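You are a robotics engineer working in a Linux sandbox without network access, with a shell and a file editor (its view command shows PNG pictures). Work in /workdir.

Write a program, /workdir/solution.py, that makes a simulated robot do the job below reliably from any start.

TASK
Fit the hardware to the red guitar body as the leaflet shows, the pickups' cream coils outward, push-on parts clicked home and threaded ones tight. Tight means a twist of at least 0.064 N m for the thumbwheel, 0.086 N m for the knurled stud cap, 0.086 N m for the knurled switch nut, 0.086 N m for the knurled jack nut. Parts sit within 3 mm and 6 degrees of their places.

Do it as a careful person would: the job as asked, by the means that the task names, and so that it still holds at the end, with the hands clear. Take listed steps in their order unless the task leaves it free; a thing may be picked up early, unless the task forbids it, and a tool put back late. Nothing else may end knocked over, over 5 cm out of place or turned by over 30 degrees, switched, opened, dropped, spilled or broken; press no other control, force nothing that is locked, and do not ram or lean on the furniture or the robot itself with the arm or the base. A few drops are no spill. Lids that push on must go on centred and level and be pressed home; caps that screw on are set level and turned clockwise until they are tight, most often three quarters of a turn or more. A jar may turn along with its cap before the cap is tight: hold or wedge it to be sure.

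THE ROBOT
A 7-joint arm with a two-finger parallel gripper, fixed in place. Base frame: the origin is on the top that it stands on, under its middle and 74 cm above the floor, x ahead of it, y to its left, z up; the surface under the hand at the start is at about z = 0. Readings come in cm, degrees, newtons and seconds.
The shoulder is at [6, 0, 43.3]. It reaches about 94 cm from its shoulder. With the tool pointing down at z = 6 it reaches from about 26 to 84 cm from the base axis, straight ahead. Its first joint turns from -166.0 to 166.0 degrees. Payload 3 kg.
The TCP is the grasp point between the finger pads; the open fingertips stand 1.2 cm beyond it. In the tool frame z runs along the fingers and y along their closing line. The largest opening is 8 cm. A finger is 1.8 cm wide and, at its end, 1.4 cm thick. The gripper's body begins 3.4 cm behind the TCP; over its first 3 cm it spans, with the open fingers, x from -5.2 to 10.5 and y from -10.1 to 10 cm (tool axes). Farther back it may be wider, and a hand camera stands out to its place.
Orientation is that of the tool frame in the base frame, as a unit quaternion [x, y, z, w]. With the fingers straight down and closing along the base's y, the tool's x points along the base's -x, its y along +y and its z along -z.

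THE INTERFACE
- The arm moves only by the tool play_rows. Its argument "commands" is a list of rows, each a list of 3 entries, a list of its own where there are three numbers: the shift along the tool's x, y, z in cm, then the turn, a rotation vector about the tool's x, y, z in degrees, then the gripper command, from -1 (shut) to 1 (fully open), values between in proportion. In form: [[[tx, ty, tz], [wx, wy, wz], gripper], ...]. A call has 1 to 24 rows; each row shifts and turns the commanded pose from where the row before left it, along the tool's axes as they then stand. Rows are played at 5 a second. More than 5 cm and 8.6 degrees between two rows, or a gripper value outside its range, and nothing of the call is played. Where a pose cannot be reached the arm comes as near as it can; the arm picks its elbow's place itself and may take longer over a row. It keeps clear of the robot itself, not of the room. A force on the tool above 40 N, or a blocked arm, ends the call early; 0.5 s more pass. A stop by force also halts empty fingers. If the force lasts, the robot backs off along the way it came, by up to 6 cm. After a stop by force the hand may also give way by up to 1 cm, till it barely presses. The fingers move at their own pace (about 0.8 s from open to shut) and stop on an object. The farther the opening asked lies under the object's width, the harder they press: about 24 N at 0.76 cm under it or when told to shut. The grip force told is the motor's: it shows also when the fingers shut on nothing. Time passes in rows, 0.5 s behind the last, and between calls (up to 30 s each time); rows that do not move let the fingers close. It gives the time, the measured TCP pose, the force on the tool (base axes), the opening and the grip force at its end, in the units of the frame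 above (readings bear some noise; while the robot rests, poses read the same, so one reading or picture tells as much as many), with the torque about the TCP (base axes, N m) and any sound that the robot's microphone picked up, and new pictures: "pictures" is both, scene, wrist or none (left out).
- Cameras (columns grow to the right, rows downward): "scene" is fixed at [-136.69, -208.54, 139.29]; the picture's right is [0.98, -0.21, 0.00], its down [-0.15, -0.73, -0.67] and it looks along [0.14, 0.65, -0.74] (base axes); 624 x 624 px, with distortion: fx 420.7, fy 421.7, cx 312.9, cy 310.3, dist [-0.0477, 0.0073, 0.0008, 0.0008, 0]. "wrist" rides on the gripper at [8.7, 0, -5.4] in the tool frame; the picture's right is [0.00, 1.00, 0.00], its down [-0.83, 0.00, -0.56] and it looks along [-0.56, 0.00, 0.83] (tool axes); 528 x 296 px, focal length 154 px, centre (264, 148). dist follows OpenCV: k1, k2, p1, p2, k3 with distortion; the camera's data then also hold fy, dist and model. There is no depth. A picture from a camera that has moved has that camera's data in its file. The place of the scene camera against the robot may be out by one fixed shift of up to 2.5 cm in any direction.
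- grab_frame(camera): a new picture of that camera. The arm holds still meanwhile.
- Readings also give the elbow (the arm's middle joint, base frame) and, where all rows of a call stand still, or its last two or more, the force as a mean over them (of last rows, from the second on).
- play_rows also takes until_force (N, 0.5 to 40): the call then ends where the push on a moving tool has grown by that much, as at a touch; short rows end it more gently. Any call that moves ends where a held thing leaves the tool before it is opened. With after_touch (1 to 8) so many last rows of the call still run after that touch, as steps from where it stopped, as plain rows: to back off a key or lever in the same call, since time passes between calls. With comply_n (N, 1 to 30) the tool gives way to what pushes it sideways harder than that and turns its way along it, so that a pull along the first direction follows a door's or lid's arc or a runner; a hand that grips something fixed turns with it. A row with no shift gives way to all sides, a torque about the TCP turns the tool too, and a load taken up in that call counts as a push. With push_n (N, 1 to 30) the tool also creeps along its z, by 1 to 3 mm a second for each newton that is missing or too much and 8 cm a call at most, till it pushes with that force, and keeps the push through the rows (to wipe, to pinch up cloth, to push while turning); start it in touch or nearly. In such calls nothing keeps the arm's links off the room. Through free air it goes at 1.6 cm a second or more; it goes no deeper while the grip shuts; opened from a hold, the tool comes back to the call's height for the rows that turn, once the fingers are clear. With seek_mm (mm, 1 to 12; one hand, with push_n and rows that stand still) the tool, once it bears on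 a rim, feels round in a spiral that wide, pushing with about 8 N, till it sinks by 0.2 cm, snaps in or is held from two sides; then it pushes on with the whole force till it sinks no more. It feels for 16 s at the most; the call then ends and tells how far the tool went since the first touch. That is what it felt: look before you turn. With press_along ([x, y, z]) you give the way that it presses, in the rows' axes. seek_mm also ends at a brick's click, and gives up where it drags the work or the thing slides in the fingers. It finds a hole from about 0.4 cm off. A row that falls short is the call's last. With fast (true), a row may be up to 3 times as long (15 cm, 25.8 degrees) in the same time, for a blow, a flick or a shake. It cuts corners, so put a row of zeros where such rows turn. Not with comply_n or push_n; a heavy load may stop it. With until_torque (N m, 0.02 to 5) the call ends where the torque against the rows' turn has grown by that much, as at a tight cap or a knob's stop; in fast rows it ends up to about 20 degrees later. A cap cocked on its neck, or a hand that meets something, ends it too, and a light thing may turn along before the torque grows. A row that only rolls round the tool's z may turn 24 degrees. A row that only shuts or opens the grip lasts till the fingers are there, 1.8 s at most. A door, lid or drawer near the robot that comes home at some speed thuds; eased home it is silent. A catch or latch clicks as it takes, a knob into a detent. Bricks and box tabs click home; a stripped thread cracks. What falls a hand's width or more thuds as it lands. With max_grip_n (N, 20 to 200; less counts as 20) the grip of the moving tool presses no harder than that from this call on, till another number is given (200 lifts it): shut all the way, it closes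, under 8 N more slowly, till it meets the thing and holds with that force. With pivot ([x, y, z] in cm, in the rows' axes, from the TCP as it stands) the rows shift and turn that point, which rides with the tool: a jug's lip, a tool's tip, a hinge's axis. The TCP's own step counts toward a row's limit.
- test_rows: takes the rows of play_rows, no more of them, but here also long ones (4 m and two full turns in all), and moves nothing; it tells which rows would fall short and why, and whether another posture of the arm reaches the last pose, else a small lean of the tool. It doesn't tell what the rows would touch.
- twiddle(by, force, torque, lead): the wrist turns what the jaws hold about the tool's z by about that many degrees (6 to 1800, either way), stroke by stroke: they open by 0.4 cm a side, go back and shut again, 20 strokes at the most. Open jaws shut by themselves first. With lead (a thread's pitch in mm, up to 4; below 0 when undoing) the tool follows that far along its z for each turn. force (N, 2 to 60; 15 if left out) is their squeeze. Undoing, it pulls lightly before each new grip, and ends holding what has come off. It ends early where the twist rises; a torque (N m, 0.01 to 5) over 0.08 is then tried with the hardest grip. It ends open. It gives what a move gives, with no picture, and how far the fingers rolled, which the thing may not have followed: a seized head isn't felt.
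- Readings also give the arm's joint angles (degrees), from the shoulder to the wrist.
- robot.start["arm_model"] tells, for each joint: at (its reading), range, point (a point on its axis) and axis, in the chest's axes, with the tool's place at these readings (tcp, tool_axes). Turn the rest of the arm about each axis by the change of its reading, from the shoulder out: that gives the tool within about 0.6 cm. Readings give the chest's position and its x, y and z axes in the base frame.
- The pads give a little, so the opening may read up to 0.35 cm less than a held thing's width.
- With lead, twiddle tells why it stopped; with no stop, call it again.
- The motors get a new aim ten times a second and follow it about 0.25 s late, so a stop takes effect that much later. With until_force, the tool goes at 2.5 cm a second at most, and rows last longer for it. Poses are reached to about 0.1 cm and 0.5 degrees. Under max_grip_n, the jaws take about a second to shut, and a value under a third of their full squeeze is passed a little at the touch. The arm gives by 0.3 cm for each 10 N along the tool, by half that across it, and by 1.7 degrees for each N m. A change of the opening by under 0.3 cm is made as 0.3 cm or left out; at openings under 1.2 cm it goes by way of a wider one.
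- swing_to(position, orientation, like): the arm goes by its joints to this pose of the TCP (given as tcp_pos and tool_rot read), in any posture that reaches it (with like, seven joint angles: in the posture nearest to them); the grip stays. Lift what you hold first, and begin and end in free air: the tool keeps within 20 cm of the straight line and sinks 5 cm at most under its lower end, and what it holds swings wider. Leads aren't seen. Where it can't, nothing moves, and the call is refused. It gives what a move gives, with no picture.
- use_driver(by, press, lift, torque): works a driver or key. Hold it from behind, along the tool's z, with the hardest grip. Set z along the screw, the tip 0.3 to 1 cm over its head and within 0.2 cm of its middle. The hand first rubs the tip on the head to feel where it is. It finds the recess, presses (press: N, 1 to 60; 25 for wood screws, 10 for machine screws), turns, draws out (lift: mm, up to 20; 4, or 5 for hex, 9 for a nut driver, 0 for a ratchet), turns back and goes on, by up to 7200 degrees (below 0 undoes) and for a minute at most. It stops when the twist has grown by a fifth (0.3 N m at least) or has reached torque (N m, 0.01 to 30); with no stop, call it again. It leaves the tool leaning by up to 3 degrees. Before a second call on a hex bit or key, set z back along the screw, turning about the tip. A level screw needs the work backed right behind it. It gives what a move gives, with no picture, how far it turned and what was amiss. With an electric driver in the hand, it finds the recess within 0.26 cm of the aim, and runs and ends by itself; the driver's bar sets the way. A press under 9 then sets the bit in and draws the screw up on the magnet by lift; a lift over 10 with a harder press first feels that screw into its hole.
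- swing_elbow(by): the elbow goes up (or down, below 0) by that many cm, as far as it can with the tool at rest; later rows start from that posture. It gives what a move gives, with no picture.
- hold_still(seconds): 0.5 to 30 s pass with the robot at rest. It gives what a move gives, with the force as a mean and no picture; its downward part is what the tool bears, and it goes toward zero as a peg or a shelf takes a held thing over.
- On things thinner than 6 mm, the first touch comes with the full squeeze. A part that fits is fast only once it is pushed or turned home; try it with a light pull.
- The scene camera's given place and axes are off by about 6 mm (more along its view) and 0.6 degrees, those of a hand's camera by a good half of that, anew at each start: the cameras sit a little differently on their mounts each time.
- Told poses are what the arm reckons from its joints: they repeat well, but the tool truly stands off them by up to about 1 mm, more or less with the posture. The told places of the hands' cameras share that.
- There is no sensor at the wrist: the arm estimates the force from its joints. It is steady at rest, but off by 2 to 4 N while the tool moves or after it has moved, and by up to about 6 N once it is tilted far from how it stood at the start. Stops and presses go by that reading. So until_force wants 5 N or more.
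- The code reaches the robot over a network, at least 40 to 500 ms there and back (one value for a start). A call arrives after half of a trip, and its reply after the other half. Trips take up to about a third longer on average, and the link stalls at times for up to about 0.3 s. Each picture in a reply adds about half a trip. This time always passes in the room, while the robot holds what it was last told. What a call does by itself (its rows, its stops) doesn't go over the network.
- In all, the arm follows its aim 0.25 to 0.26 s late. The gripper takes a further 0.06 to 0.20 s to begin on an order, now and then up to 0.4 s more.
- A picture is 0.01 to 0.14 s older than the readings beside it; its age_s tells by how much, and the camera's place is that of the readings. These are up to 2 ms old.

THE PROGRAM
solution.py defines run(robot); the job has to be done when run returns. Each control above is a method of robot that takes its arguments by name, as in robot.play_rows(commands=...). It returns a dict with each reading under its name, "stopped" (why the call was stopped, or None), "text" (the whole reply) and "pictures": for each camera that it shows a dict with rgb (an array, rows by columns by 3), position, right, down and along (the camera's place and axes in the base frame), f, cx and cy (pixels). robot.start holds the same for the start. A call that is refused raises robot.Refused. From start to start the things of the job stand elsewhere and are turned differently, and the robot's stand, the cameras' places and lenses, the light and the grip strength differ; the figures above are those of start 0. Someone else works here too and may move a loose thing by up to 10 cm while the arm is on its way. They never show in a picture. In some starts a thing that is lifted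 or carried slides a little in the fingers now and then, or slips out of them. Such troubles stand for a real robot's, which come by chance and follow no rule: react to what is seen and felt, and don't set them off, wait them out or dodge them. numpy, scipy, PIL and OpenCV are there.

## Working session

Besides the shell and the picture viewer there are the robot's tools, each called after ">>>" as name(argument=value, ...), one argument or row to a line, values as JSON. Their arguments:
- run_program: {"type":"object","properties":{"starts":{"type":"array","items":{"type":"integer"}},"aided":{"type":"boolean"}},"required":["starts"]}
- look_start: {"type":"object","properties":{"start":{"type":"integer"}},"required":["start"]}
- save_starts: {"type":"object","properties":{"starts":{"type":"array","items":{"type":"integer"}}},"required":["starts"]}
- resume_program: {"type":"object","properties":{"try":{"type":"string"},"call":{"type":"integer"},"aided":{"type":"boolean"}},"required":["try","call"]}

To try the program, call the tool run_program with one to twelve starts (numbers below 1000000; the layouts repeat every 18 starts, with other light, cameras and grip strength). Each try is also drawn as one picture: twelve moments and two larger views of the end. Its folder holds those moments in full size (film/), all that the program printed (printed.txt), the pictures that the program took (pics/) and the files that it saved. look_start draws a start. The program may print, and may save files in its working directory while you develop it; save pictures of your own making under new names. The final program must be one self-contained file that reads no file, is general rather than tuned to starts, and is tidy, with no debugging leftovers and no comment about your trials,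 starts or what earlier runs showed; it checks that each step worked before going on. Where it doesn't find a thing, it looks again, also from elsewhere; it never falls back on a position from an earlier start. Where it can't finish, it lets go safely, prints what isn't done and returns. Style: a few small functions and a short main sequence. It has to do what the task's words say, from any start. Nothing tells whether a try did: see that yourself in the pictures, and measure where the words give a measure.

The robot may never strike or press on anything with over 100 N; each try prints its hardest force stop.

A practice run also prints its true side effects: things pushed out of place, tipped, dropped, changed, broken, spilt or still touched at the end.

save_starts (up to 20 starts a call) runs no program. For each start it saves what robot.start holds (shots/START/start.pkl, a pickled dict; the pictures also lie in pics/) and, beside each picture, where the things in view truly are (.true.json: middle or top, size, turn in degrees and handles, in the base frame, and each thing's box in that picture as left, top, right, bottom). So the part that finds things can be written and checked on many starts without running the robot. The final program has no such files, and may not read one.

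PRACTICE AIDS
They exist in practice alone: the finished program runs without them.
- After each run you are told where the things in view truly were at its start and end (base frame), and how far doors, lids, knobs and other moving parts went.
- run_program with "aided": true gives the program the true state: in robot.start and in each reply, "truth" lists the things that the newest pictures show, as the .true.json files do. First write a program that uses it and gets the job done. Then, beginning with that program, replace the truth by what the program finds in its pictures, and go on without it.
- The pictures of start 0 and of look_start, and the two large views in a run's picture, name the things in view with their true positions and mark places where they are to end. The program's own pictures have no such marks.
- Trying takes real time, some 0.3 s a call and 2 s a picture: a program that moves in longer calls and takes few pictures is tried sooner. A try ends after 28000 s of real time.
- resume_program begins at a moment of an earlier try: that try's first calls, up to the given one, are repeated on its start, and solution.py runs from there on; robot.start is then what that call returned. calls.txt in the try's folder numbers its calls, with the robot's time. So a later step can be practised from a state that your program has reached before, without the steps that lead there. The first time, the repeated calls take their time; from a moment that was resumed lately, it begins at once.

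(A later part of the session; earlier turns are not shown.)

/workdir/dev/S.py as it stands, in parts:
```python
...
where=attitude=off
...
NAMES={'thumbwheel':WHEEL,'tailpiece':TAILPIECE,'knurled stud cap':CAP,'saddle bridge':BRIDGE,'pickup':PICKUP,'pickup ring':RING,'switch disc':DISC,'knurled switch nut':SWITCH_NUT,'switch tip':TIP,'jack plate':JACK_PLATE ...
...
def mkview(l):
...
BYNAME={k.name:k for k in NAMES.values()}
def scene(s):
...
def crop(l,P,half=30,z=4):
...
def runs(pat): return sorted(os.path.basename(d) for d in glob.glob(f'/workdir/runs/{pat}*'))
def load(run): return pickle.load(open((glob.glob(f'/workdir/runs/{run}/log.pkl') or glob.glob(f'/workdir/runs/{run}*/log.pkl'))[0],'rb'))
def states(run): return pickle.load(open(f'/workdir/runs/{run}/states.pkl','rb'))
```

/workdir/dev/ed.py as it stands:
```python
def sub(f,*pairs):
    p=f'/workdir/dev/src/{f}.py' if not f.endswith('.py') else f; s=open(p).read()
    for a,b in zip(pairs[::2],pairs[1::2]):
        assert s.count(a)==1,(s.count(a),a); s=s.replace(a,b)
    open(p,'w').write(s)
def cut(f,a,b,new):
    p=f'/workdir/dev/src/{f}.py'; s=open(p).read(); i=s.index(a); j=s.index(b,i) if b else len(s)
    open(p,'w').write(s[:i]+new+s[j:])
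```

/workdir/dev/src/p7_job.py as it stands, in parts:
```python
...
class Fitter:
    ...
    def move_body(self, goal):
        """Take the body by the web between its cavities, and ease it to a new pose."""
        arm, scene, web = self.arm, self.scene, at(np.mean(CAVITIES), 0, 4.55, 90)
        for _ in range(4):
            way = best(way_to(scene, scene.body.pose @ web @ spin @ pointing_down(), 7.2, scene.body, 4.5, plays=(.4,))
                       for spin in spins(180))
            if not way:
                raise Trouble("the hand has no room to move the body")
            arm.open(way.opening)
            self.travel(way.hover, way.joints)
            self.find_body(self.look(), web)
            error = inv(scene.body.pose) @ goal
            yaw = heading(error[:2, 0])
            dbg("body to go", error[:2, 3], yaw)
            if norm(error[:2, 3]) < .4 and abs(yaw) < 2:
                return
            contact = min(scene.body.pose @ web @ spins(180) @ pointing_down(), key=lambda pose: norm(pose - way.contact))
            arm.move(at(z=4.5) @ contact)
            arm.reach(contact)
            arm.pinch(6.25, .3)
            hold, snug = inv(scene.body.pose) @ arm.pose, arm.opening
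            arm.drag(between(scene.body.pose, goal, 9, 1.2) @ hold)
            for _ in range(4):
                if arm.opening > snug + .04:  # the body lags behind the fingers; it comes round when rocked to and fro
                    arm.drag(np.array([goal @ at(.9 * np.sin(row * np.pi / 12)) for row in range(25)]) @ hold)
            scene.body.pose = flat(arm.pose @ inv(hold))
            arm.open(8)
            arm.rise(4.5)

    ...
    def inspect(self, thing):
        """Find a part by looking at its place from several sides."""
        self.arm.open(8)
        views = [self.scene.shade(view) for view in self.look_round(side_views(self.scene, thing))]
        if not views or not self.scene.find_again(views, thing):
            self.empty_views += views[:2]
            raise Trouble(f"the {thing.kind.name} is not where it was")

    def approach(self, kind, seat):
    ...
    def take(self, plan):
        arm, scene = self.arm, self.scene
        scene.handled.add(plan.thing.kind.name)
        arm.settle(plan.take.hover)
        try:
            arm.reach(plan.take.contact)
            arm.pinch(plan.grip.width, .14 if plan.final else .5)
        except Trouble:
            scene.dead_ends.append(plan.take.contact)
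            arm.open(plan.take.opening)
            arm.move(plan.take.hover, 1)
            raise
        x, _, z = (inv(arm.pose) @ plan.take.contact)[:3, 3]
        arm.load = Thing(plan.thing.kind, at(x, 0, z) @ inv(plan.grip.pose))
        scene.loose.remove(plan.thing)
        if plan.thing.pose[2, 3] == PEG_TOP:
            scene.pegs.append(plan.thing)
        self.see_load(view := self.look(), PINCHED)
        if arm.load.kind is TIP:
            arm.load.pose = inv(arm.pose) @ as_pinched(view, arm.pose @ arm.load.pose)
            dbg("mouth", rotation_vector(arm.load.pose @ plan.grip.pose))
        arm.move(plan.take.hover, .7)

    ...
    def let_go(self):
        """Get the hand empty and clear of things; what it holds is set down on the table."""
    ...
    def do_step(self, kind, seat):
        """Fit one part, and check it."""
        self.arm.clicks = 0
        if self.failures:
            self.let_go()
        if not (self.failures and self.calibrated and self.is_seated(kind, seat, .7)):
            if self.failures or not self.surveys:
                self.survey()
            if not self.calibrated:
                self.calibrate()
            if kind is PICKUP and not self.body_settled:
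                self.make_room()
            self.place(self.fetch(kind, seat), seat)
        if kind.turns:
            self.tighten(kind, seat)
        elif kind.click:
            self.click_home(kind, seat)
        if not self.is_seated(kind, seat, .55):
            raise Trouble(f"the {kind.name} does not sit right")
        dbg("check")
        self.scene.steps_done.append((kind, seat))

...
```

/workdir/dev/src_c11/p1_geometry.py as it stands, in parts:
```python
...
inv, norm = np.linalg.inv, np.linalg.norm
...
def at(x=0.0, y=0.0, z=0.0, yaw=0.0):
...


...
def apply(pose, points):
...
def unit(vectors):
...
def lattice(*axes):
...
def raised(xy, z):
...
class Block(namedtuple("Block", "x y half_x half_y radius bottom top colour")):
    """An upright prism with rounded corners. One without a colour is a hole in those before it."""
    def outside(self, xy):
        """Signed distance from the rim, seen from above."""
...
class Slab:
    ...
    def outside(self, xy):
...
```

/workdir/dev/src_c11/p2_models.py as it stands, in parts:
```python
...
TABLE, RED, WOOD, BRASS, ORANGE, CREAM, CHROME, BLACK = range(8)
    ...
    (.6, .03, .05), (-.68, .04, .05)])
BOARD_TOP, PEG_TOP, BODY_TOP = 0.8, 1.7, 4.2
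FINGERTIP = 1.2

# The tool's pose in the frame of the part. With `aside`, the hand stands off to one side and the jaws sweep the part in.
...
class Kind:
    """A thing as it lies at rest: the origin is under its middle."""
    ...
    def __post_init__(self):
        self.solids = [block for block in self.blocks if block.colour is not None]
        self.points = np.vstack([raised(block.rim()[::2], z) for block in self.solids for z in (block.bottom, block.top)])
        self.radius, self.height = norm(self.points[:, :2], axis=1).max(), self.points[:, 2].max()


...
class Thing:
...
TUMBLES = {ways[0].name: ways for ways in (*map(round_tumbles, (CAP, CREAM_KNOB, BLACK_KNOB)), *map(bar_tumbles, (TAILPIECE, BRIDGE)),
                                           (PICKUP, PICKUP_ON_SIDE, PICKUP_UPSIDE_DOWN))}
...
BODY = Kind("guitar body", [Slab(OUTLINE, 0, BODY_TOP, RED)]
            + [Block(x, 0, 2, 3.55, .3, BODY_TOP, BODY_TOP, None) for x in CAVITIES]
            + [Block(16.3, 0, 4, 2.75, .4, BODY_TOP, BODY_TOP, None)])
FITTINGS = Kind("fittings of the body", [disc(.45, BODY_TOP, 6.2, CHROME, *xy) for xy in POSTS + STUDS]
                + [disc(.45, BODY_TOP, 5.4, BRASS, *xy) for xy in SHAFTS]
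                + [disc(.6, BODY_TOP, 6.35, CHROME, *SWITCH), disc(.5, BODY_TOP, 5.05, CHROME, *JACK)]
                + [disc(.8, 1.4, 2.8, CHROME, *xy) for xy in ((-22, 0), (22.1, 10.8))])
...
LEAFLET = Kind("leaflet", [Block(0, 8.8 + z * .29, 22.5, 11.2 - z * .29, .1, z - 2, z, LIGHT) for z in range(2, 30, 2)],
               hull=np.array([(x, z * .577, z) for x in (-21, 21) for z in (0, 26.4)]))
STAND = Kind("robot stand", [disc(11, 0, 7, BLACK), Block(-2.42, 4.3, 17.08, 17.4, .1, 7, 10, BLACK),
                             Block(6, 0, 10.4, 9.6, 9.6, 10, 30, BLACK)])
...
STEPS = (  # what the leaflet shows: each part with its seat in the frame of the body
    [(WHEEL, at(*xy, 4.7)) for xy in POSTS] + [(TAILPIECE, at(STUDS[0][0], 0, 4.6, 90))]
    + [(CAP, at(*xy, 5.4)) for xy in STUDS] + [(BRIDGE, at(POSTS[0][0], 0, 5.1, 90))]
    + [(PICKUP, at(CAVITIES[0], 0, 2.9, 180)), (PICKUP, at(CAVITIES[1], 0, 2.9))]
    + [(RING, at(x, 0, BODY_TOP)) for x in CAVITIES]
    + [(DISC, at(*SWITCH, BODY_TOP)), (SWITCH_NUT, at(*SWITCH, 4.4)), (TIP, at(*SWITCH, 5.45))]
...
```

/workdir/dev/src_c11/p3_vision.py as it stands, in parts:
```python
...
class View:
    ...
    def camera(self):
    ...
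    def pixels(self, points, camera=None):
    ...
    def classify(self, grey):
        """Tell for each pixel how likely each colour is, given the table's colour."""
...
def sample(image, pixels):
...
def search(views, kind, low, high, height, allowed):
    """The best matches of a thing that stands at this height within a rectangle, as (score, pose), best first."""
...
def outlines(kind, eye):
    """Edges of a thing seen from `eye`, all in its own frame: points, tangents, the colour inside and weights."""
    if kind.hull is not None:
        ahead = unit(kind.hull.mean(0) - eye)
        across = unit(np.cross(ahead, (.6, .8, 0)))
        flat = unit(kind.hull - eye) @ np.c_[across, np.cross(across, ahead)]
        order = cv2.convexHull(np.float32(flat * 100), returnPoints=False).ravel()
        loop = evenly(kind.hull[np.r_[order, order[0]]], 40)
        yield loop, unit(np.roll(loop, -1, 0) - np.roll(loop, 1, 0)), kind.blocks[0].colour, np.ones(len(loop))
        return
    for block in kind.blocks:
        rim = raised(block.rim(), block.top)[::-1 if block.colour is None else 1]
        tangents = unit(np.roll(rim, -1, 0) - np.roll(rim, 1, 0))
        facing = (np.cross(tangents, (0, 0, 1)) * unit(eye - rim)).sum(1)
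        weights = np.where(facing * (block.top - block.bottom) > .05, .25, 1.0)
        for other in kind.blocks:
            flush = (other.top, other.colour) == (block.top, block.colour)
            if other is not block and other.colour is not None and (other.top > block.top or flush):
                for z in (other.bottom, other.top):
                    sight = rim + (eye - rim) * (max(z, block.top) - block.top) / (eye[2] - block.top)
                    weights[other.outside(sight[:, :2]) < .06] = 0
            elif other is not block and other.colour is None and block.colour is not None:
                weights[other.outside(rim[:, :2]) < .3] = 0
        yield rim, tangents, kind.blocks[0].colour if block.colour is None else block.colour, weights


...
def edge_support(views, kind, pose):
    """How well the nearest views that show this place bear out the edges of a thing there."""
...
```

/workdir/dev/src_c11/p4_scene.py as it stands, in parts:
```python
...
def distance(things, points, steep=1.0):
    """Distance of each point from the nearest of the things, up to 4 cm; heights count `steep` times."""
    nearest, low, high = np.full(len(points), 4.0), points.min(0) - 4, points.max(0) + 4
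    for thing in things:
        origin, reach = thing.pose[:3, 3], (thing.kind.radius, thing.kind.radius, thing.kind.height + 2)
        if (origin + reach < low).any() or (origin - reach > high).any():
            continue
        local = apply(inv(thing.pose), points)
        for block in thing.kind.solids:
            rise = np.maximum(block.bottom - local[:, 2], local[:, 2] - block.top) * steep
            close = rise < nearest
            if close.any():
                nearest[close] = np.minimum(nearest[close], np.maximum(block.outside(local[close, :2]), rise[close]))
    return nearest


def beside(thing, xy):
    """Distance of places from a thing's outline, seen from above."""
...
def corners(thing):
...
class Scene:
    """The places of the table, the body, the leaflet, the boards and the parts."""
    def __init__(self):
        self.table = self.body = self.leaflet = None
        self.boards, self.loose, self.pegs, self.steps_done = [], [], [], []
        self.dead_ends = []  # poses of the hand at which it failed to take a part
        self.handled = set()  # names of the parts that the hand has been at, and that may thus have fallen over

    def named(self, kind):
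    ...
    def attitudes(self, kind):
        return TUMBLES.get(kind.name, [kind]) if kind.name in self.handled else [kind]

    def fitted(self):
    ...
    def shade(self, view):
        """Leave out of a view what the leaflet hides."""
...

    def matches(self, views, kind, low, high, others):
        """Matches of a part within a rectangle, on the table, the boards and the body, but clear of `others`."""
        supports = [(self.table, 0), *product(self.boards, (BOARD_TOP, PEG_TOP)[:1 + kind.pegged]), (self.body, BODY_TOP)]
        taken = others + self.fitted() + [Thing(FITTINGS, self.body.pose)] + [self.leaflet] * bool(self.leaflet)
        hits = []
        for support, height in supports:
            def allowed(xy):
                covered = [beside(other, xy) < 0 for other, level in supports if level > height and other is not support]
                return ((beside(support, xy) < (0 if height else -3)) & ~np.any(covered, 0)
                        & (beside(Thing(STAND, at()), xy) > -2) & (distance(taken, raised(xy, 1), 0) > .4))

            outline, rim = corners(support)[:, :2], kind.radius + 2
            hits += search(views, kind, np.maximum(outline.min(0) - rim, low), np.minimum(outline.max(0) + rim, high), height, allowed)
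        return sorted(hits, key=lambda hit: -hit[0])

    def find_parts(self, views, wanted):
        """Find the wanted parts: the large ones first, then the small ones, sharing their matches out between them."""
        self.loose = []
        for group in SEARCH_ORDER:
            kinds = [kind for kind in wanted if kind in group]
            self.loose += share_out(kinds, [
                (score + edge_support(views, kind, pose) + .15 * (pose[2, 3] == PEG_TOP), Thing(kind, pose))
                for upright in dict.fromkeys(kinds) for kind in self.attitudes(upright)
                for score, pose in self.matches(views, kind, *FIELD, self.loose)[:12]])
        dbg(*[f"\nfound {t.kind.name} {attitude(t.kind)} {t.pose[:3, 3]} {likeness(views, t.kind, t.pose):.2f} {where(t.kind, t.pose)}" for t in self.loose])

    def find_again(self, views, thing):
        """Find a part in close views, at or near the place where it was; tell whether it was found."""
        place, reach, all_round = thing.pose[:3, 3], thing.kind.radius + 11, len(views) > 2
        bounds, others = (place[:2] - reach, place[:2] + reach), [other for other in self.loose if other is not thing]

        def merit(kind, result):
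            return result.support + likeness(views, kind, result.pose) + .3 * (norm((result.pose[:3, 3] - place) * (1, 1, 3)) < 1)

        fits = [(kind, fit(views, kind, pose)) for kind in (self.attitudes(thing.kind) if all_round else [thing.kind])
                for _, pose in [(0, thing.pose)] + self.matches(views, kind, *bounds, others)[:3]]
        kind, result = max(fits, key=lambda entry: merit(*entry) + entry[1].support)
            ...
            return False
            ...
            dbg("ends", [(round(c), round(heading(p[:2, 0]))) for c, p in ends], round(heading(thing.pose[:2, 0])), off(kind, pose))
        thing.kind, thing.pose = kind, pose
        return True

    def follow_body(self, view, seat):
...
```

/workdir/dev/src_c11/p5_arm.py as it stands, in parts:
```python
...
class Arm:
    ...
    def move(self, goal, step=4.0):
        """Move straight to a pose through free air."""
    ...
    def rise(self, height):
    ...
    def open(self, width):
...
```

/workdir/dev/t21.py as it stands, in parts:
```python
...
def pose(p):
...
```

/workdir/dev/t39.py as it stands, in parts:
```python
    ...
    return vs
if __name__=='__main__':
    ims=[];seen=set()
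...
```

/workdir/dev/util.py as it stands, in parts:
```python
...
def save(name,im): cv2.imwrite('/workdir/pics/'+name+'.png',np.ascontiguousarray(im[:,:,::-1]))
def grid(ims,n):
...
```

```bash
cd /workdir/dev; cat t32.py; python t32.py 035 038 039 040 041 042 043 047 | cut -c1-200
```

```text
# every slip: where the hand was, what it did, and where the part came to lie
from S import *
import sys,re
np.set_printoptions(precision=1,suppress=True,linewidth=200)
for r in [r for p in sys.argv[1:] for r in runs(p)]:
    try: L=load(r);lines=open(f'/workdir/runs/{r}/dbg.txt').read().split('\n')
    except Exception: continue
    for i,x in enumerate(lines):
        if x.startswith('TROUBLE') and 'slipped' in x:
            name=x[12:x.index(' slipped')];kind=BYNAME[name]
            calls=[y for y in lines[:i] if re.match(r'  \. \d',y)][-2:]
            pic=int([y for y in lines[:i] if y.startswith('  . pic')][-1].split()[-1])
            c=[re.match(r'  \. (\d+) t([\d.]+) (\w+) (\d*) ?(\{.*?\})? *\[(.*?)\] F.* w ([\d.]+)',y) for y in calls]
            tp=[l for l in L[:pic+1] if l['by'][-1] in('take','see_load','approach')][-1]
            tt=float([re.match(r'  \. \d+ t([\d.]+)',y)[1] for y in lines[:lines.index(f'  . pic {[k for k,l in enumerate(L) if l is tp][0]}')] if re.match(r'  \. \d',y)][-1])
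            before=[np.array(t['centre']) for l in L[:pic+1] for t in l['truth'] if NAMES.get(t['name']) is kind]
            after=[(t['centre'],t.get('tilt')) for l in L[pic+1:pic+32] for t in l['truth'] if NAMES.get(t['name']) is kind and not l['load'] and min([norm(b-t['centre']) for b in before],default=9)>.25]
            print(r[:3],r[9:],name,f"+{float(c[1][2])-tt:.1f}s",c[1][3],c[1][4],np.array(c[0][6].split(),float),'->',np.array(c[1][6].split(),float),'lies',after[:1])
035 11 pickup +9.8s play_rows 5 [ 38.4 -32.4   2.6] -> [ 38.4 -32.5   4.9] lies [([33.1, 17.3, 4.1], 0)]
035 11 control plate +11.9s swing_to  [43.8 49.7  9.6] -> [40.3 42.6  8.8] lies [([37.5, 45.7, 1.2], 8)]
035 12 stud cap +6.5s play_rows 5 [15.  45.2  1.7] -> [15.  45.2  4.5] lies [([37.1, 22.9, 6.3], 0)]
035 12 pickup ring +12.8s swing_to  [ 44.1 -25.7   9.9] -> [45.9 -3.8  9.3] lies [([43.4, -0.7, 4.6], 0)]
035 12 black knob +14.7s swing_to  [39.9 -6.3 13.4] -> [41.1  0.9 13.4] lies [([41.0, -0.8, 5.0], 4)]
035 13 bridge +10.6s swing_to  [-0.8 36.3  9.9] -> [12.1 34.8  9.8] lies [([9.6, 35.6, 0.7], 0)]
035 13 pickup +8.8s play_rows 5 [ 17.6 -26.8   2.6] -> [ 17.7 -26.8   5. ] lies [([31.4, 3.3, 4.1], 0)]
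035 15 bridge +9.2s swing_to  [ 7.8 39.3 10. ] -> [19.3 35.5  9.9] lies [([18.0, 36.5, 0.7], 0)]
035 15 black knob +12.0s swing_to  [ 27.8 -27.5   9.8] -> [37.1 -4.1  9.7] lies [([36.9, -5.3, 4.9], 0)]
038 11 pickup +5.3s swing_to  [ 38.4 -32.5  11.2] -> [ 38.4 -32.5  11.2] lies [([39.0, -32.4, 1.2], 0)]
039 27 switch tip +5.8s swing_to  [ 21.9 -31.    9.9] -> [ 22.8 -33.    8.8] lies [([19.6, -37.8, 0.5], 85)]
039 32 switch tip +7.0s swing_to  [ -2.1 -40.6  10.1] -> [ 17.2 -35.9   9.6] lies [([18.8, -38.1, 1.3], 85)]
040 20 pickup +2.5s play_rows 5 [ 35.9 -40.4   2.6] -> [ 35.9 -40.3   5.4] lies []
040 20 pickup ring +15.2s play_rows 16 [34.6 11.9  8.8] -> [34.6 11.9  6.4] lies [([30.6, 11.9, 4.7], 0)]
040 20 jack plate +2.5s play_rows 5 [33.3 40.3  2.8] -> [33.2 40.3  5.7] lies [([37.3, 26.9, 4.3], 0)]
040 33 black knob +4.6s swing_to  [ 15.2 -36.7  10.3] -> [ 33.5 -25.1  10.4] lies [([31.9, -27.5, 1.5], 0)]
040 34 black knob +7.1s swing_to  [ 50.1 -24.7  20.8] -> [ 44.8 -11.   14.9] lies [([53.4, -28.8, 1.2], 90)]
040 39 switch tip +42.2s play_rows 9 [ 31.4 -15.3   7.5] -> [ 31.5 -15.4   7.1] lies [([22.9, 1.8, 4.7], 85)]
040 42 stud cap +7.2s swing_to  [20.2 17.  10. ] -> [22.5 25.2  9.7] lies [([25.1, 23.4, 0.6], 180)]
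043 57 tailpiece +5.2s play_rows 2 [ 3.9 44.   4.3] -> [ 3.9 44.   9.8] lies [([1.1, 45.8, 0.7], 180)]
043 58 pickup ring +2.2s play_rows 5 [ 44.8 -33.9   3.3] -> [ 44.7 -33.8   6.1] lies []
043 58 pickup ring +5.6s swing_to  [ 39.2 -35.8  10. ] -> [ 51.3 -29.8  19.6] lies [([51.2, -27.7, 0.4], 0)]
043 58 pickup ring +4.2s play_rows 2 [ 53.8 -30.6   4.5] -> [ 53.8 -30.6  10. ] lies [([50.3, -26.9, 0.4], 0)]
043 59 black knob +6.9s swing_to  [ 20.5 -26.1  10.4] -> [ 25.8 -26.7  11.2] lies [([24.6, -27.6, 0.7], 0)]
043 62 bridge +4.0s play_rows 2 [62.1 24.1  4.3] -> [62.  24.   9.9] lies [([62.7, 23.9, 0.6], 90)]
047 69 tailpiece +6.4s swing_to  [22.7 40.1  9.9] -> [30.  30.9  9.7] lies [([30.2, 30.9, 4.9], 0)]
047 69 pickup +4.4s play_rows 2 [ 17.1 -18.1   5.9] -> [ 17.1 -18.2  11.2] lies [([32.1, 1.3, 4.1], 0)]
047 69 black knob +12.2s swing_to  [45.1  2.3 14.1] -> [27.1 16.4 10.4] lies [([23.9, 14.9, 5.1], 180)]
047 72 pickup ring +3.3s play_rows 5 [56.1 -4.3  3.2] -> [56.1 -4.3  6.2] lies [([55.6, 0.2, 2.1], 0)]
047 72 pickup ring +5.7s play_rows 2 [50.2 -4.9 10. ] -> [45.4 -4.3 10.1] lies [([45.5, -0.5, 2.1], 11)]
047 73 switch tip +4.6s swing_to  [ 11.8 -35.9   9.9] -> [ 14.9 -33.7  10.5] lies [([26.6, -23.4, 0.5], 85)]
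047 74 stud cap +6.9s swing_to  [14.  50.6 10.2] -> [25.3 41.9  9.9] lies [([14.5, 35.7, 0.8], 87)]
047 74 pickup +5.5s play_rows 2 [ 36.  -40.4   5.6] -> [ 36.  -40.4  11. ] lies [([36.1, -40.1, 1.2], 0)]
047 78 switch tip +8.3s swing_to  [ 22.  -40.    9.8] -> [ 22.1 -40.    9.7] lies [([17.9, -31.7, 0.5], 85)]
047 80 cream knob +7.0s swing_to  [ -6.3 -21.6  10.4] -> [  3.9 -30.6   9.8] lies [([0.5, -31.9, 0.7], 180)]
```

```bash
cd /workdir/runs; grep "^==== step" 047_start75/dbg.txt; tail -1 047_start75/dbg.txt; for f in 047*/dbg.txt; do tail -1 $f; done; nproc; uptime
```

```text
==== step 0 thumbwheel call 1 real 1
==== step 1 thumbwheel call 161 real 638
==== step 2 tailpiece call 243 real 953
==== step 3 stud cap call 300 real 1050
==== step 4 stud cap call 364 real 1245
==== step 5 bridge call 428 real 1451
==== step 6 pickup call 456 real 1493
==== step 7 pickup call 520 real 1625
==== step 8 pickup ring call 553 real 1677
==== step 9 pickup ring call 599 real 1745
==== step 10 switch disc call 634 real 1799
==== step 11 switch nut call 667 real 1855
==== step 12 switch tip call 750 real 2225
==== step 13 jack plate call 791 real 2312
==== step 14 jack nut call 822 real 2364
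==== step 15 control plate call 904 real 2815
==== step 16 cream knob call 935 real 2860
==== step 17 black knob call 978 real 2961
==== step 18 cream knob call 1020 real 3060
==== step 19 black knob call 1062 real 3181
real 3284 cpu 117
real 3795 cpu 268
real 2150 cpu 285
real 3422 cpu 119
real 2695 cpu 239
real 3271 cpu 134
real 3691 cpu 199
real 3284 cpu 117
real 3388 cpu 142
real 3439 cpu 140
real 3632 cpu 169
real 3480 cpu 142
real 3442 cpu 150
2
 19:09:36 up 13:55,  0 users,  load average: 0.11, 0.20, 0.47
```

```bash
cd /workdir/dev
cat S.py; cat t18.py; cat util.py | head -40; cat x_bars.py
```

```text
from util import *
import time
for f in sorted(glob.glob('/workdir/dev/src/p[0-9]*.py')): exec(compile(open(f).read(),f,'exec'))
def dbg(*a): pass
def off(*a): return ''
where=attitude=off
TRUTH=json.load(open('/workdir/dev/truth.json'))
NAMES={'thumbwheel':WHEEL,'tailpiece':TAILPIECE,'knurled stud cap':CAP,'saddle bridge':BRIDGE,'pickup':PICKUP,'pickup ring':RING,'switch disc':DISC,'knurled switch nut':SWITCH_NUT,'switch tip':TIP,'jack plate':JACK_PLATE,'knurled jack nut':JACK_NUT,'control plate':CONTROL_PLATE,'tone knob':CREAM_KNOB,'volume knob':BLACK_KNOB,'guitar body':BODY,'parts board':BOARD,'leaflet':LEAFLET}
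def tpose(t):
    k=NAMES[t['name']]
    if k is TIP: return at(*t['centre'][:2],round(t['centre'][2]-.5,1),t['yaw']+90)
    if k is LEAFLET: return at(*t['centre'][:2],0,t['yaw'])@at(0,-9.65)
    return at(*t['centre'][:2],t['foot_top_z'][0],t['yaw'])
def mkview(l):
    T=np.eye(4);T[:3,:3]=l['R'];T[:3,3]=l['tcp'];return View(l['pic'],T,l.get('width',8))
def err(k,a,b):
    d=inv(b)@a;return np.r_[a[:2,3]-b[:2,3],0 if k.period==15 else wrap(heading(d[:2,0]),k.period)]
BYNAME={k.name:k for k in NAMES.values()}
def scene(s):
    d=pickle.load(open('/workdir/dev/scenes.pkl','rb'))[s];sc=Scene()
    sc.table=Thing(Kind('table',[Block(*d['table'][0])]),d['table'][1]);sc.body=Thing(BODY,d['body']);sc.leaflet=Thing(LEAFLET,d['leaflet'])
    sc.boards=[Thing(BOARD,p) for p in d['boards']];sc.loose=[Thing(BYNAME[n],p) for n,p in d['loose']];return sc
def crop(l,P,half=30,z=4):
    v=mkview(l);v.mount=l['mount'] if l.get('mount') is not None else np.zeros(6);u=v.pixels(np.array(P,float))
    M=np.float32([[z,0,half*z-u[0]*z],[0,z,half*z-u[1]*z]]);return cv2.warpAffine(l['pic']['rgb'],M,(2*half*z,2*half*z),flags=cv2.INTER_CUBIC)
def runs(pat): return sorted(os.path.basename(d) for d in glob.glob(f'/workdir/runs/{pat}*'))
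def load(run): return pickle.load(open((glob.glob(f'/workdir/runs/{run}/log.pkl') or glob.glob(f'/workdir/runs/{run}*/log.pkl'))[0],'rb'))
def states(run): return pickle.load(open(f'/workdir/runs/{run}/states.pkl','rb'))
# whole survey on all logged surveys
from S import *
import sys
SV=pickle.load(open('surveys.pkl','rb'))
part=int(sys.argv[1]);pat=sys.argv[2] if len(sys.argv)>2 else ''
for n,((r,i),d) in enumerate(SV.items()):
    if n%2!=part or not 12<len(d['pics'])<26 or pat not in r: continue
    V=[mkview(l) for l in d['pics']]
    g=table_colour(V[:12]);sc=Scene();t0=time.time();sc.steps_done=STEPS[:d['step']]
    for v in V: v.classify(g);v.mount=d['mount'] if d['mount'] is not None else np.zeros(6)
    sc.find_furniture(V[:12])
    for v in V[12:]: v.mount=V[0].mount;sc.shade(v)
    sc.find_parts(V,[k for k,_ in STEPS[d['step']:]])
    bad=[(t.kind.name,t.pose[:3,3].round(1)) for t in sc.loose if min([norm(t.pose[:2,3]-u['centre'][:2]) for u in d['truth'] if NAMES.get(u['name']) is t.kind],default=9)>.8]
    print(r,i,d['step'],round(time.time()-t0),'missing',20-d['step']-len(sc.loose),bad,flush=True)
import os; os.environ["OPENBLAS_NUM_THREADS"]="1"
import pickle,numpy as np,cv2,glob,json
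from scipy.spatial.transform import Rotation as Rot
from scipy.optimize import least_squares
np.set_printoptions(precision=2, suppress=True, linewidth=200)
def survey(s): return pickle.load(open(glob.glob(f'/workdir/runs/00[67]_start{s}/log.pkl')[0],'rb'))
def load(run): return pickle.load(open(glob.glob(f'/workdir/runs/{run}*/log.pkl')[0],'rb'))
class Cam:
    def __init__(s,pic,e=np.zeros(6)):
        A=np.c_[pic['right'],pic['down'],pic['along']]
        U,_,V=np.linalg.svd(A);A=U@V
        s.c=pic['position']+A@e[:3]; s.A=A@Rot.from_rotvec(np.radians(e[3:6])).as_matrix()
        s.f=pic['f']*(1+(e[6] if len(e)>6 else 0)); s.o=np.array([pic['cx'],pic['cy']])-.5; s.rgb=pic['rgb']
    def px(s,P):
        Q=(np.asarray(P)-s.c)@s.A
        return Q[...,:2]/Q[...,2:]*s.f+s.o
    def ray(s,uv):
        uv=np.asarray(uv,float)
        d=np.concatenate([(uv-s.o)/s.f,np.ones(uv.shape[:-1]+(1,))],-1)@s.A.T
        return d/np.linalg.norm(d,axis=-1,keepdims=True)
    def at(s,uv,z):
        d=s.ray(uv); return s.c+d*((z-s.c[2])/d[...,2:])
    def ortho(s,c,yaw,hx,hy,z,res):
        u,v=np.meshgrid(np.arange(-hx,hx,res),-np.arange(-hy,hy,res))
        cs,sn=np.cos(np.radians(yaw)),np.sin(np.radians(yaw))
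        P=np.stack([c[0]+cs*u-sn*v,c[1]+sn*u+cs*v,0*u+z],-1)
        m=s.px(P).astype('f4'); m[(P-s.c)@s.A[:,2]<.1]=-10
        return cv2.remap(s.rgb,m[...,0],m[...,1],cv2.INTER_CUBIC)
def tri(cams,uvs):
    M=np.zeros((3,3));b=np.zeros(3)
    for c,uv in zip(cams,uvs):
        d=c.ray(uv);Q=np.eye(3)-np.outer(d,d);M+=Q;b+=Q@c.c
    return np.linalg.solve(M,b)
def save(name,im): cv2.imwrite('/workdir/pics/'+name+'.png',np.ascontiguousarray(im[:,:,::-1]))
def grid(ims,n):
    ims=list(ims)
    while len(ims)%n: ims.append(np.zeros_like(ims[0]))
    return np.vstack([np.hstack(ims[i:i+n]) for i in range(0,len(ims),n)])
def siftcal(L,nf=6):
    sift=cv2.SIFT_create(contrastThreshold=.02)
def _roll(f, thing):
    for _ in range(3):
        plan = plan_righting(f.scene, thing)
        f.arm.open(plan.take.opening); f.travel(plan.take.hover, plan.take.joints)
        rolled = any(plan.grip is g for g in thing.kind.grips)
        f.take(plan); f.put_down(plan.place); thing = f.scene.loose[-1]
        if rolled: return thing
def run(robot):
    f = Fitter(robot); _D['fitter'] = f
    f.survey(); f.calibrate(); _D['states'][0] = _pack(f)
    for kind, seat in (STEPS[2], STEPS[5], STEPS[6]):
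        try:
            dbg('==== tumbling', kind.name)
            thing = max((t for t in f.scene.loose if t.kind is kind), key=lambda t: -abs(from_axis(t.pose[:3, 3]) - 48))
            f.scene.handled = set(TUMBLES); f.inspect(thing)
            thing.kind = TUMBLES[kind.name][2]
            if kind is not PICKUP: thing.pose = thing.pose @ at(yaw=90)
            thing = _roll(f, thing)
            try: f.inspect(thing)
            except Trouble as t: dbg('TROUBLE', t)
            thing.kind = TUMBLES[kind.name][1]
            thing.pose = thing.pose @ at(yaw=180)
            thing = _roll(f, thing)
            f.inspect(thing)
        except Trouble as t: dbg('TROUBLE', t); f.let_go()
    f.scene.handled = set(TUMBLES); f.failures = 1
    f.survey()
    for kind, seat in (STEPS[2], STEPS[5], STEPS[6]):
        dbg('==== righting', kind.name)
        for attempt in range(2):
            try:
                for _ in range(6):
                    plan = f.approach(kind, seat)
                    if not plan.thing.kind.righted: break
                    f.take(plan); f.put_down(plan.place)
                break
            except Trouble as t: dbg('TROUBLE', t); f.let_go(); f.survey()
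```

```bash
cd /workdir/dev; cat > t43.py <<'EOF'
from S import *
L=load('047_start69');P=(23.9,14.9,5.5)
idx=[i for i,l in enumerate(L) if l['step']==19][4:26]
ims=[]
for i in idx:
    v=mkview(L[i]);u=v.pixels(np.array(P))
    if 0<u[0]<528 and 0<u[1]<280: ims.append(crop(L[i],P,25,5))
save('a',grid(ims[:12],4))
l=L[[i for i,l in enumerate(L) if l['by'][-1]=='is_seated' and l['step']==15][0]]
E=[l for l in L if l['step']==19][5:21]
save('b',grid([l['pic']['rgb'] for l in E[:16]],4)[::1,::1])
EOF
python t43.py
```

```text
(no output)
```

View /workdir/pics/a.png

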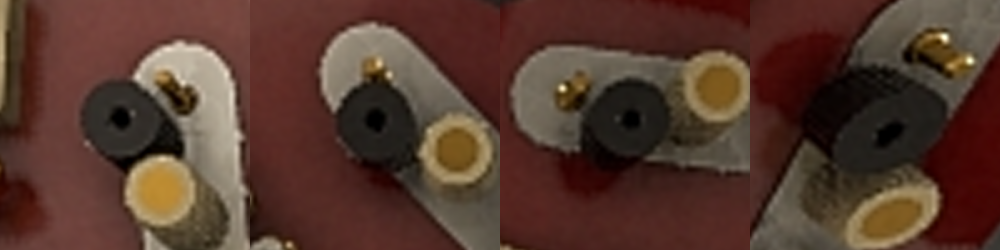

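```bash
cd /workdir/dev; cat > t43.py <<'EOF'
from S import *
L=load('047_start69')
E=[l for l in L if l['step']==19 and l['by'][-1]=='look_round']
ims=[]
for P in ((38.85,-27.39,1),(37.84,45.46,1),(31.7,-6.5,3)):
    c=sorted(E,key=lambda l:norm(mkview(l).camera[:3,3]-P)+(100 if not (60<mkview(l).pixels(np.array(P))[0]<470 and 50<mkview(l).pixels(np.array(P))[1]<220) else 0))
    ims+=[crop(l,P,75,3) for l in (c[0],c[6])]
save('a',grid([ims[k] for k in (0,2,4,1,3,5)],3))
EOF
python t43.py
```

```text
(no output)
```

View /workdir/pics/a.png

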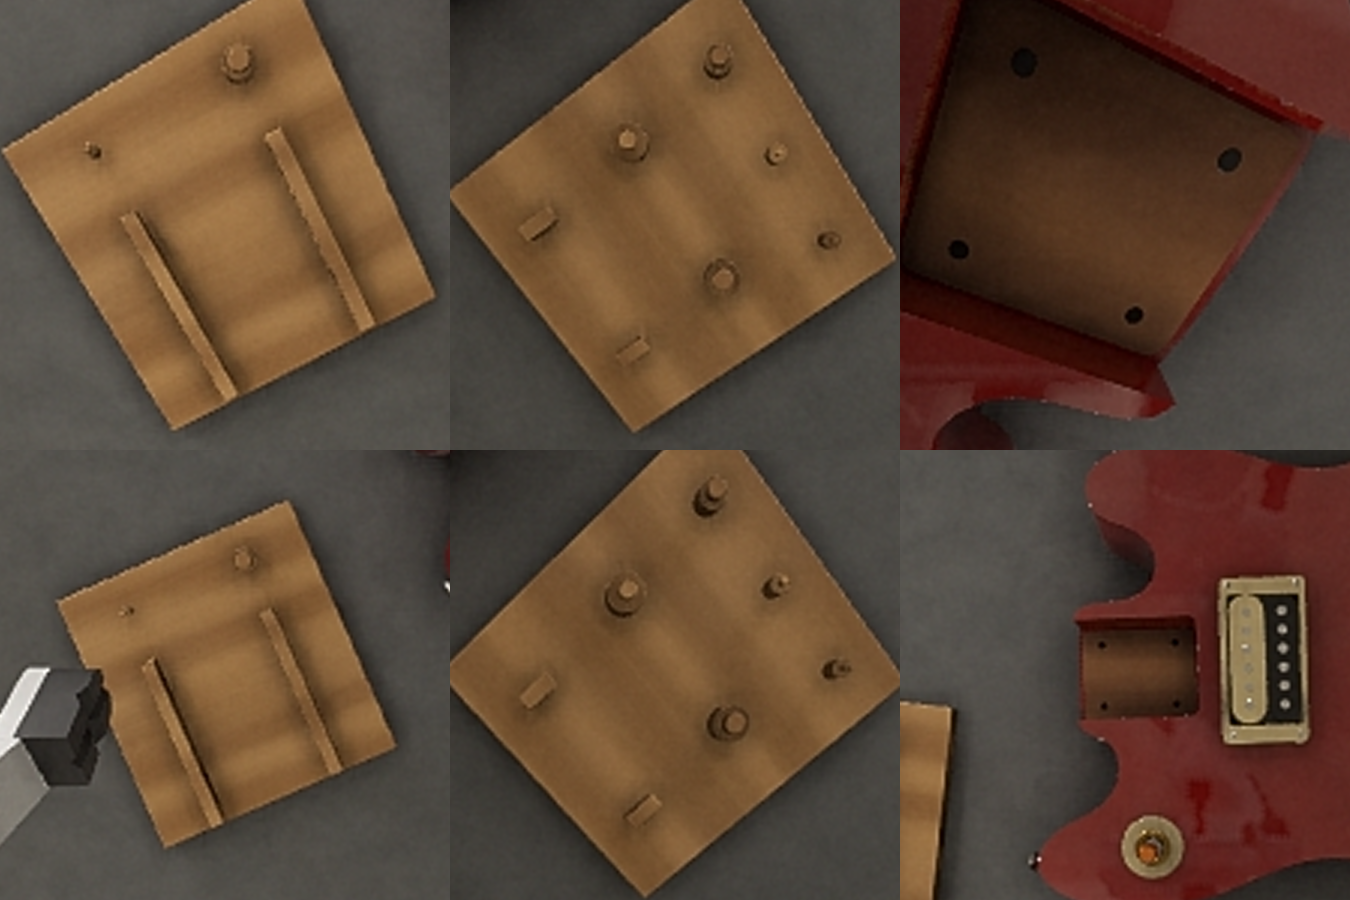

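```bash
cd /workdir/dev; cat > t43.py <<'EOF'
from S import *
for run,step,box in (('047_start69',19,(13,18,-2.2,2.2)),('047_start70',4,(-2.8,-.2,-2.8,2.8)),('047_start70',4,(13,18,-2.2,2.2))):
    L=load(run);E=[l for l in L if l['step']==step and l['body'] is not None];B=E[-1]['body']
    xy=lattice(np.arange(*box[:2],.1),np.arange(*box[2:],.1));P=apply(B,raised(xy,3)).mean((0,1))
    V=[mkview(l) for l in E]
    for v,l in zip(V,E): v.mount=l['mount']
    V=[v for v in V if sample(v.free,v.pixels(P[None,None]))>.5 and unit(v.camera[:3,3]-P)[2]>.85]
    V=sorted(V,key=lambda v:norm(v.camera[:3,3]-P))[:14]
    out=[]
    for z in np.arange(2,3.6,.1):
        I=np.array([sample(v.rgb,v.pixels(apply(B,raised(xy,z)))).mean(-1) for v in V]);I=np.array([i-cv2.GaussianBlur(i,(0,0),6) for i in I]);out.append(I.var(0).mean())
    print(len(V),np.arange(2,3.6,.1)[np.argmin(out)],np.array(out))
L=load('047_start70');E=[l for l in L if l['by'][-1]=='calibrate'];B=L[-1]['body']
save('a',grid([crop(l,apply(B,(4,0,3)),100,3) for l in E[:2]],2))
EOF
python t43.py
```

```text
11 2.7000000000000006 [10.4   9.6   8.49  7.2   5.66  4.13  3.09  2.99  4.27  6.17  8.17  9.69 10.52 10.97 11.47 11.74]
14 3.100000000000001 [7.62 6.7  5.77 4.77 3.74 2.8  2.09 1.65 1.42 1.3  1.23 1.2  1.22 1.26 1.35 1.47]
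14 2.8000000000000007 [20.35 18.46 16.28 13.88 11.46  9.32  7.63  6.55  6.11  6.27  6.76  7.39  7.95  8.43  8.82  9.14]
```

View /workdir/pics/a.png

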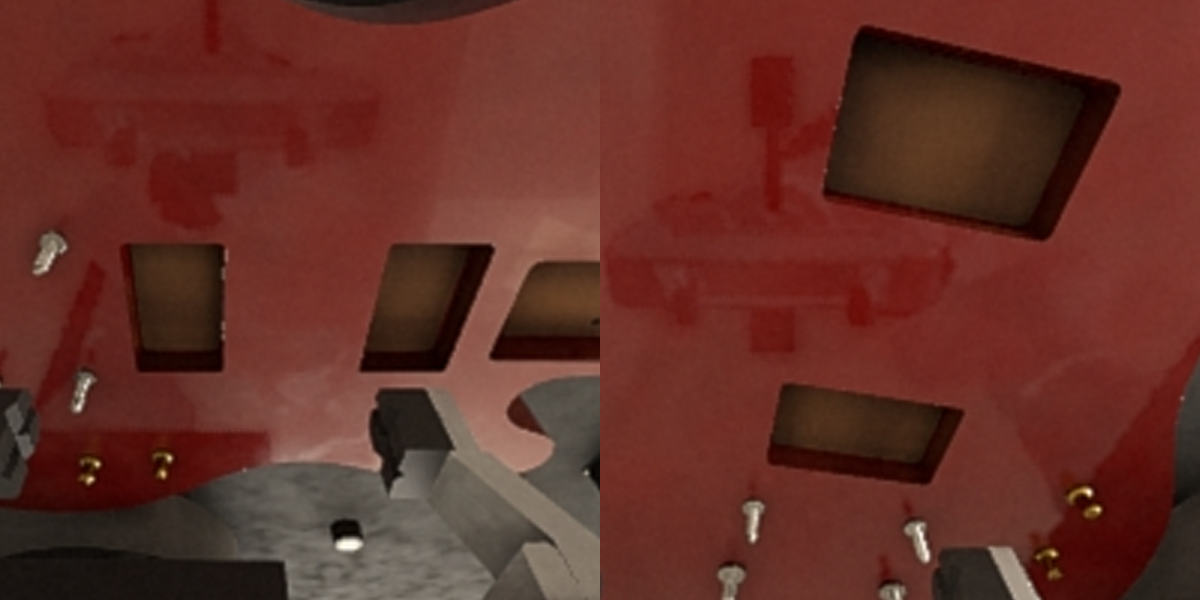

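```bash
cd /workdir/dev; cat > e.py <<'EOF'
from ed import *
sub('p2_models',
'''        self.solids = [block for block in self.blocks if block.colour is not None]
''','''        self.solids = [block for block in self.blocks if block.colour is not None]
        self.pits = [block for block in self.blocks if block.colour is None and block.bottom < block.top]
''',
'Block(x, 0, 2, 3.55, .3, BODY_TOP, BODY_TOP, None)','Block(x, 0, 2, 3.55, .3, 2.9, BODY_TOP, None)',
'Block(16.3, 0, 4, 2.75, .4, BODY_TOP, BODY_TOP, None)','Block(16.3, 0, 4, 2.75, .4, 2.7, BODY_TOP, None)',
'BOARD_TOP, PEG_TOP, BODY_TOP = 0.8, 1.7, 4.2\n','BOARD_TOP, PEG_TOP, BODY_TOP = 0.8, 1.7, 4.2\nBODY_LEVELS = (BODY_TOP, 2.8, 5.0, 6.0)  # its top, its recesses and the tops of what is fitted to it\n')
sub('p3_vision',
'weights = np.where(facing * (block.top - block.bottom) > .05, .25, 1.0)',
'weights = np.where(facing * (block.top - block.bottom) * (block in kind.solids) > .05, .25, 1.0)')
sub('p4_scene',
'''                nearest[close] = np.minimum(nearest[close], np.maximum(block.outside(local[close, :2]), rise[close]))
''','''                xy, z = local[close, :2], local[close, 2]
                hollows = [np.minimum(-pit.outside(xy), (z - pit.bottom) * steep) for pit in thing.kind.pits]
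                nearest[close] = np.minimum(nearest[close], np.max([block.outside(xy), rise[close], *hollows], axis=0))
''',
'''        self.handled = set()  # names of the parts that the hand has been at, and that may thus have fallen over
''','''        self.upset = set()  # names of the parts that may have fallen, and may thus lie any way up and on top of anything
        self.decoys = []  # places at which a close look did not show the part that was thought to be there
''',
'if kind.name in self.handled else [kind]','if kind.name in self.upset else [kind]',
'''(score + edge_support(views, kind, pose) + .15 * (pose[2, 3] == PEG_TOP), Thing(kind, pose))''',
'''(self.credit(views, kind, pose) + score, Thing(kind, pose))''',
'''    def find_parts(self, views, wanted):''',
'''    def credit(self, views, kind, pose):
        """What speaks for a match besides its colours."""
        letdowns = sum(norm(place - pose[:2, 3]) < 1.5 for place in self.decoys)
        return edge_support(views, kind, pose) + .15 * (pose[2, 3] == PEG_TOP) - .25 * letdowns

    def find_parts(self, views, wanted):''',
'''        thing.kind, thing.pose = kind, pose
''','''        thing.kind, thing.pose = kind, pose
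        self.pegs = [peg for peg in self.pegs if beside(peg, corners(thing)[:, :2]).min() > .3]
''')
cut('p4_scene','    def matches(self','    def credit(','''    def matches(self, views, kind, low, high, others):
        """Matches of a part within a rectangle, on the table, the boards and the body, but clear of `others`."""
        upset = kind.name in self.upset
        supports = [(self.table, 0), *product(self.boards, (BOARD_TOP, PEG_TOP)[:1 + kind.pegged]),
                    *product([self.body], BODY_LEVELS if upset else [BODY_TOP])]
        solids = [self.body, *self.boards, *self.fitted()]
        taken = ([thing for thing in self.fitted() if thing.kind.name == kind.name or not upset] + others
                 + [Thing(FITTINGS, self.body.pose)] + [self.leaflet] * bool(self.leaflet))
        hits = []
        for support, height in supports:
            def allowed(xy):
                borne = height <= PEG_TOP or distance(solids, raised(xy, height)) < .45
                return ((beside(support, xy) < (0 if height else -3)) & borne & (distance(solids, raised(xy, height + .4)) > 0)
                        & (beside(Thing(STAND, at()), xy) > -2) & (distance(taken, raised(xy, 1), 0) > .4))

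            outline, rim = corners(support)[:, :2], kind.radius + 2
            bounds = np.maximum(outline.min(0) - rim, low), np.minimum(outline.max(0) + rim, high)
            hits += search(views, kind, *bounds, height, allowed)
        return sorted(hits, key=lambda hit: -hit[0])

''')
sub('p7_job',
'''            self.empty_views += views[:2]
''','''            self.empty_views += views[:2]
            self.scene.decoys.append(thing.pose[:2, 3])
''',
'''        scene.handled.add(plan.thing.kind.name)
''','',
'''        arm.open(way.opening)
        arm.move(way.hover)
''','''        self.scene.upset.add(load.kind.name)
        arm.open(way.opening)
        arm.move(way.hover)
''',
'''        if self.failures:
            self.let_go()
''','''        if self.failures:
            self.scene.upset.add(kind.name)
            self.let_go()
''')
EOF
python e.py; grep -n "handled" src/*.py
cat > t44.py <<'EOF'
# replay the surveys after failures: t44.py RUN [n]
from S import *
import sys
def unpack(d):
    sc=Scene();th=lambda ts:[Thing(BYNAME[n],np.array(p)) for n,p in ts]
    sc.table=Thing(Kind('table',[Block(*d['table'][0][:7],TABLE)]),np.array(d['table'][1]));sc.body=Thing(BODY,np.array(d['body']));sc.leaflet=Thing(LEAFLET,np.array(d['leaflet']))
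    sc.boards,sc.loose,sc.pegs,sc.steps_done=th(d['boards']),th(d['loose']),th(d['pegs']),STEPS[:d['done']];return sc
def groups(L):
    G=[]
    for i,l in enumerate(L):
        key=(l['by'][-2] if l['by'][-1]=='look_round' else None,l['step'])
        if key[0] and G and G[-1][0]==key and G[-1][1][-1]==i-1: G[-1][1].append(i)
        elif key[0]: G.append((key,[i]))
    return G
def views(L,idx,st,sc):
    V=[mkview(L[i]) for i in idx]
    for v in V: v.mount=np.array(st['mount']);v.classify(np.array(st['grey'],'f4'));sc.shade(v)
    return V
if __name__=='__main__':
  for r in runs(sys.argv[1]):
    L=load(r);ST=states(r)
    for (by,step),idx in groups(L):
        if by!='survey' or step not in ST: continue
        sc=unpack(ST[step]);sc.body.pose=L[idx[-1]]['body'];kind=STEPS[step][0];sc.upset={kind.name};V=views(L,idx,ST[step],sc);t0=time.time()
        sc.find_parts(V,[k for k,_ in STEPS[step:]])
        tr=[t for i in idx for t in L[i]['truth'] if NAMES.get(t['name']) is kind]
        for t in sc.named(kind):
            u=min(tr,key=lambda u:norm(t.pose[:2,3]-u['centre'][:2]))
            print(r,step,kind.name,TUMBLES.get(kind.name,[kind]).index(t.kind),t.pose[:3,3],'true',u['centre'],u['foot_top_z'],u.get('tilt'),'WRONG'*int(norm(t.pose[:2,3]-u['centre'][:2])>.8),round(time.time()-t0),flush=True)
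EOF
python t44.py 047_start69 & python t44.py 047_start7; wait
```

```text
047_start70 3 stud cap 0 [12.8 18.8  0. ] true [12.4, 18.6, 0.6] [0.0, 1.3] 0  29
047_start70 3 stud cap 0 [22.2 17.   0. ] true [22.2, 16.9, 0.6] [0.0, 1.3] 0  29
047_start69 2 tailpiece 0 [30.  30.9  4.2] true [30.2, 30.9, 4.9] [4.2, 5.6] 0  36
047_start70 4 stud cap 1 [27.81  1.87  6.  ] true [35.1, 1.6, 6.0] [5.4, 6.6] 0 WRONG 30
047_start69 7 pickup 0 [ 17.01 -18.03   0.  ] true [17.1, -18.1, 1.2] [0.0, 2.3] 0  33
047_start69 19 black knob 2 [23.8  14.87  4.2 ] true [23.9, 14.9, 5.1] [4.4, 5.9] 180  6
047_start69 19 black knob 2 [23.61 14.86  4.2 ] true [23.9, 14.9, 5.1] [4.4, 5.9] 180  5
047_start69 19 black knob 2 [23.83 14.87  4.2 ] true [23.9, 14.9, 5.1] [4.4, 5.9] 180  5
047_start70 4 stud cap 1 [33.19  2.03  6.  ] true [35.1, 1.6, 6.0] [5.4, 6.6] 0 WRONG 30
047_start69 19 black knob 2 [23.79 14.89  4.2 ] true [23.9, 14.9, 5.1] [4.4, 5.9] 180  6
047_start69 19 black knob 2 [23.64 14.83  4.2 ] true [23.9, 14.9, 5.1] [4.4, 5.9] 180  5
047_start70 4 stud cap 0 [13.  18.6  0. ] true [12.4, 18.6, 0.6] [0.0, 1.3] 0  29
047_start70 4 stud cap 1 [27.8   1.86  6.  ] true [35.1, 1.6, 6.0] [5.4, 6.6] 0 WRONG 29
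047_start70 4 stud cap 1 [33.18  2.06  6.  ] true [35.1, 1.6, 6.0] [5.4, 6.6] 0 WRONG 30
047_start72 8 pickup ring 0 [55.42  0.14  1.7 ] true [55.6, 0.2, 2.1] [1.7, 2.4] 0  15
047_start72 8 pickup ring 0 [49.82 -1.06  1.7 ] true [49.9, -1.0, 2.1] [1.7, 2.4] 0  15
047_start72 8 pickup ring 0 [45.42 -0.46  1.7 ] true [45.5, -0.5, 2.1] [0.8, 3.3] 11  13
047_start72 8 pickup ring 0 [55.42  0.14  1.7 ] true [55.6, 0.2, 2.1] [1.7, 2.4] 0  13
047_start72 9 pickup ring 0 [55.4   0.12  1.7 ] true [55.6, 0.2, 2.1] [1.7, 2.4] 0  14
047_start72 9 pickup ring 0 [55.4   0.12  1.7 ] true [55.6, 0.2, 2.1] [1.7, 2.4] 0  15
047_start72 9 pickup ring 0 [55.4   0.12  1.7 ] true [55.6, 0.2, 2.1] [1.7, 2.4] 0  14
047_start72 9 pickup ring 0 [55.4   0.12  1.7 ] true [55.6, 0.2, 2.1] [1.7, 2.4] 0  15
047_start72 9 pickup ring 0 [55.4   0.12  1.7 ] true [55.6, 0.2, 2.1] [1.7, 2.4] 0  14
047_start73 12 switch tip 0 [ 26.73 -23.41   0.  ] true [26.6, -23.4, 0.5] [-0.2, 1.1] 85  11
047_start74 4 stud cap 1 [14.63 35.93  0.  ] true [14.5, 35.7, 0.8] [-0.3, 1.9] 87  28
047_start74 6 pickup 0 [ 36.18 -40.12   0.  ] true [36.1, -40.1, 1.2] [0.0, 2.3] 0  30
047_start74 6 pickup 0 [ 53.98 -18.32   0.  ] true [53.9, -18.3, 1.2] [0.0, 2.3] 0  30
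047_start76 12 switch tip 0 [ 22.26 -39.85   0.  ] true [22.1, -40.0, 0.5] [-0.2, 1.1] 85  10
047_start77 19 black knob 0 [22.  37.9  0. ] true [22.0, 38.0, 0.7] [0.0, 1.5] 0  5
047_start78 12 switch tip 0 [ 18.04 -31.6    0.  ] true [17.9, -31.7, 0.5] [-0.3, 1.2] 85  10
047_start79 16 cream knob 0 [-10.  -22.4   0. ] true [-9.8, -22.4, 0.7] [0.0, 1.5] 0  8
047_start79 16 cream knob 0 [  1.4 -32.2   0. ] true [1.5, -32.1, 0.7] [0.0, 1.5] 0  8
```

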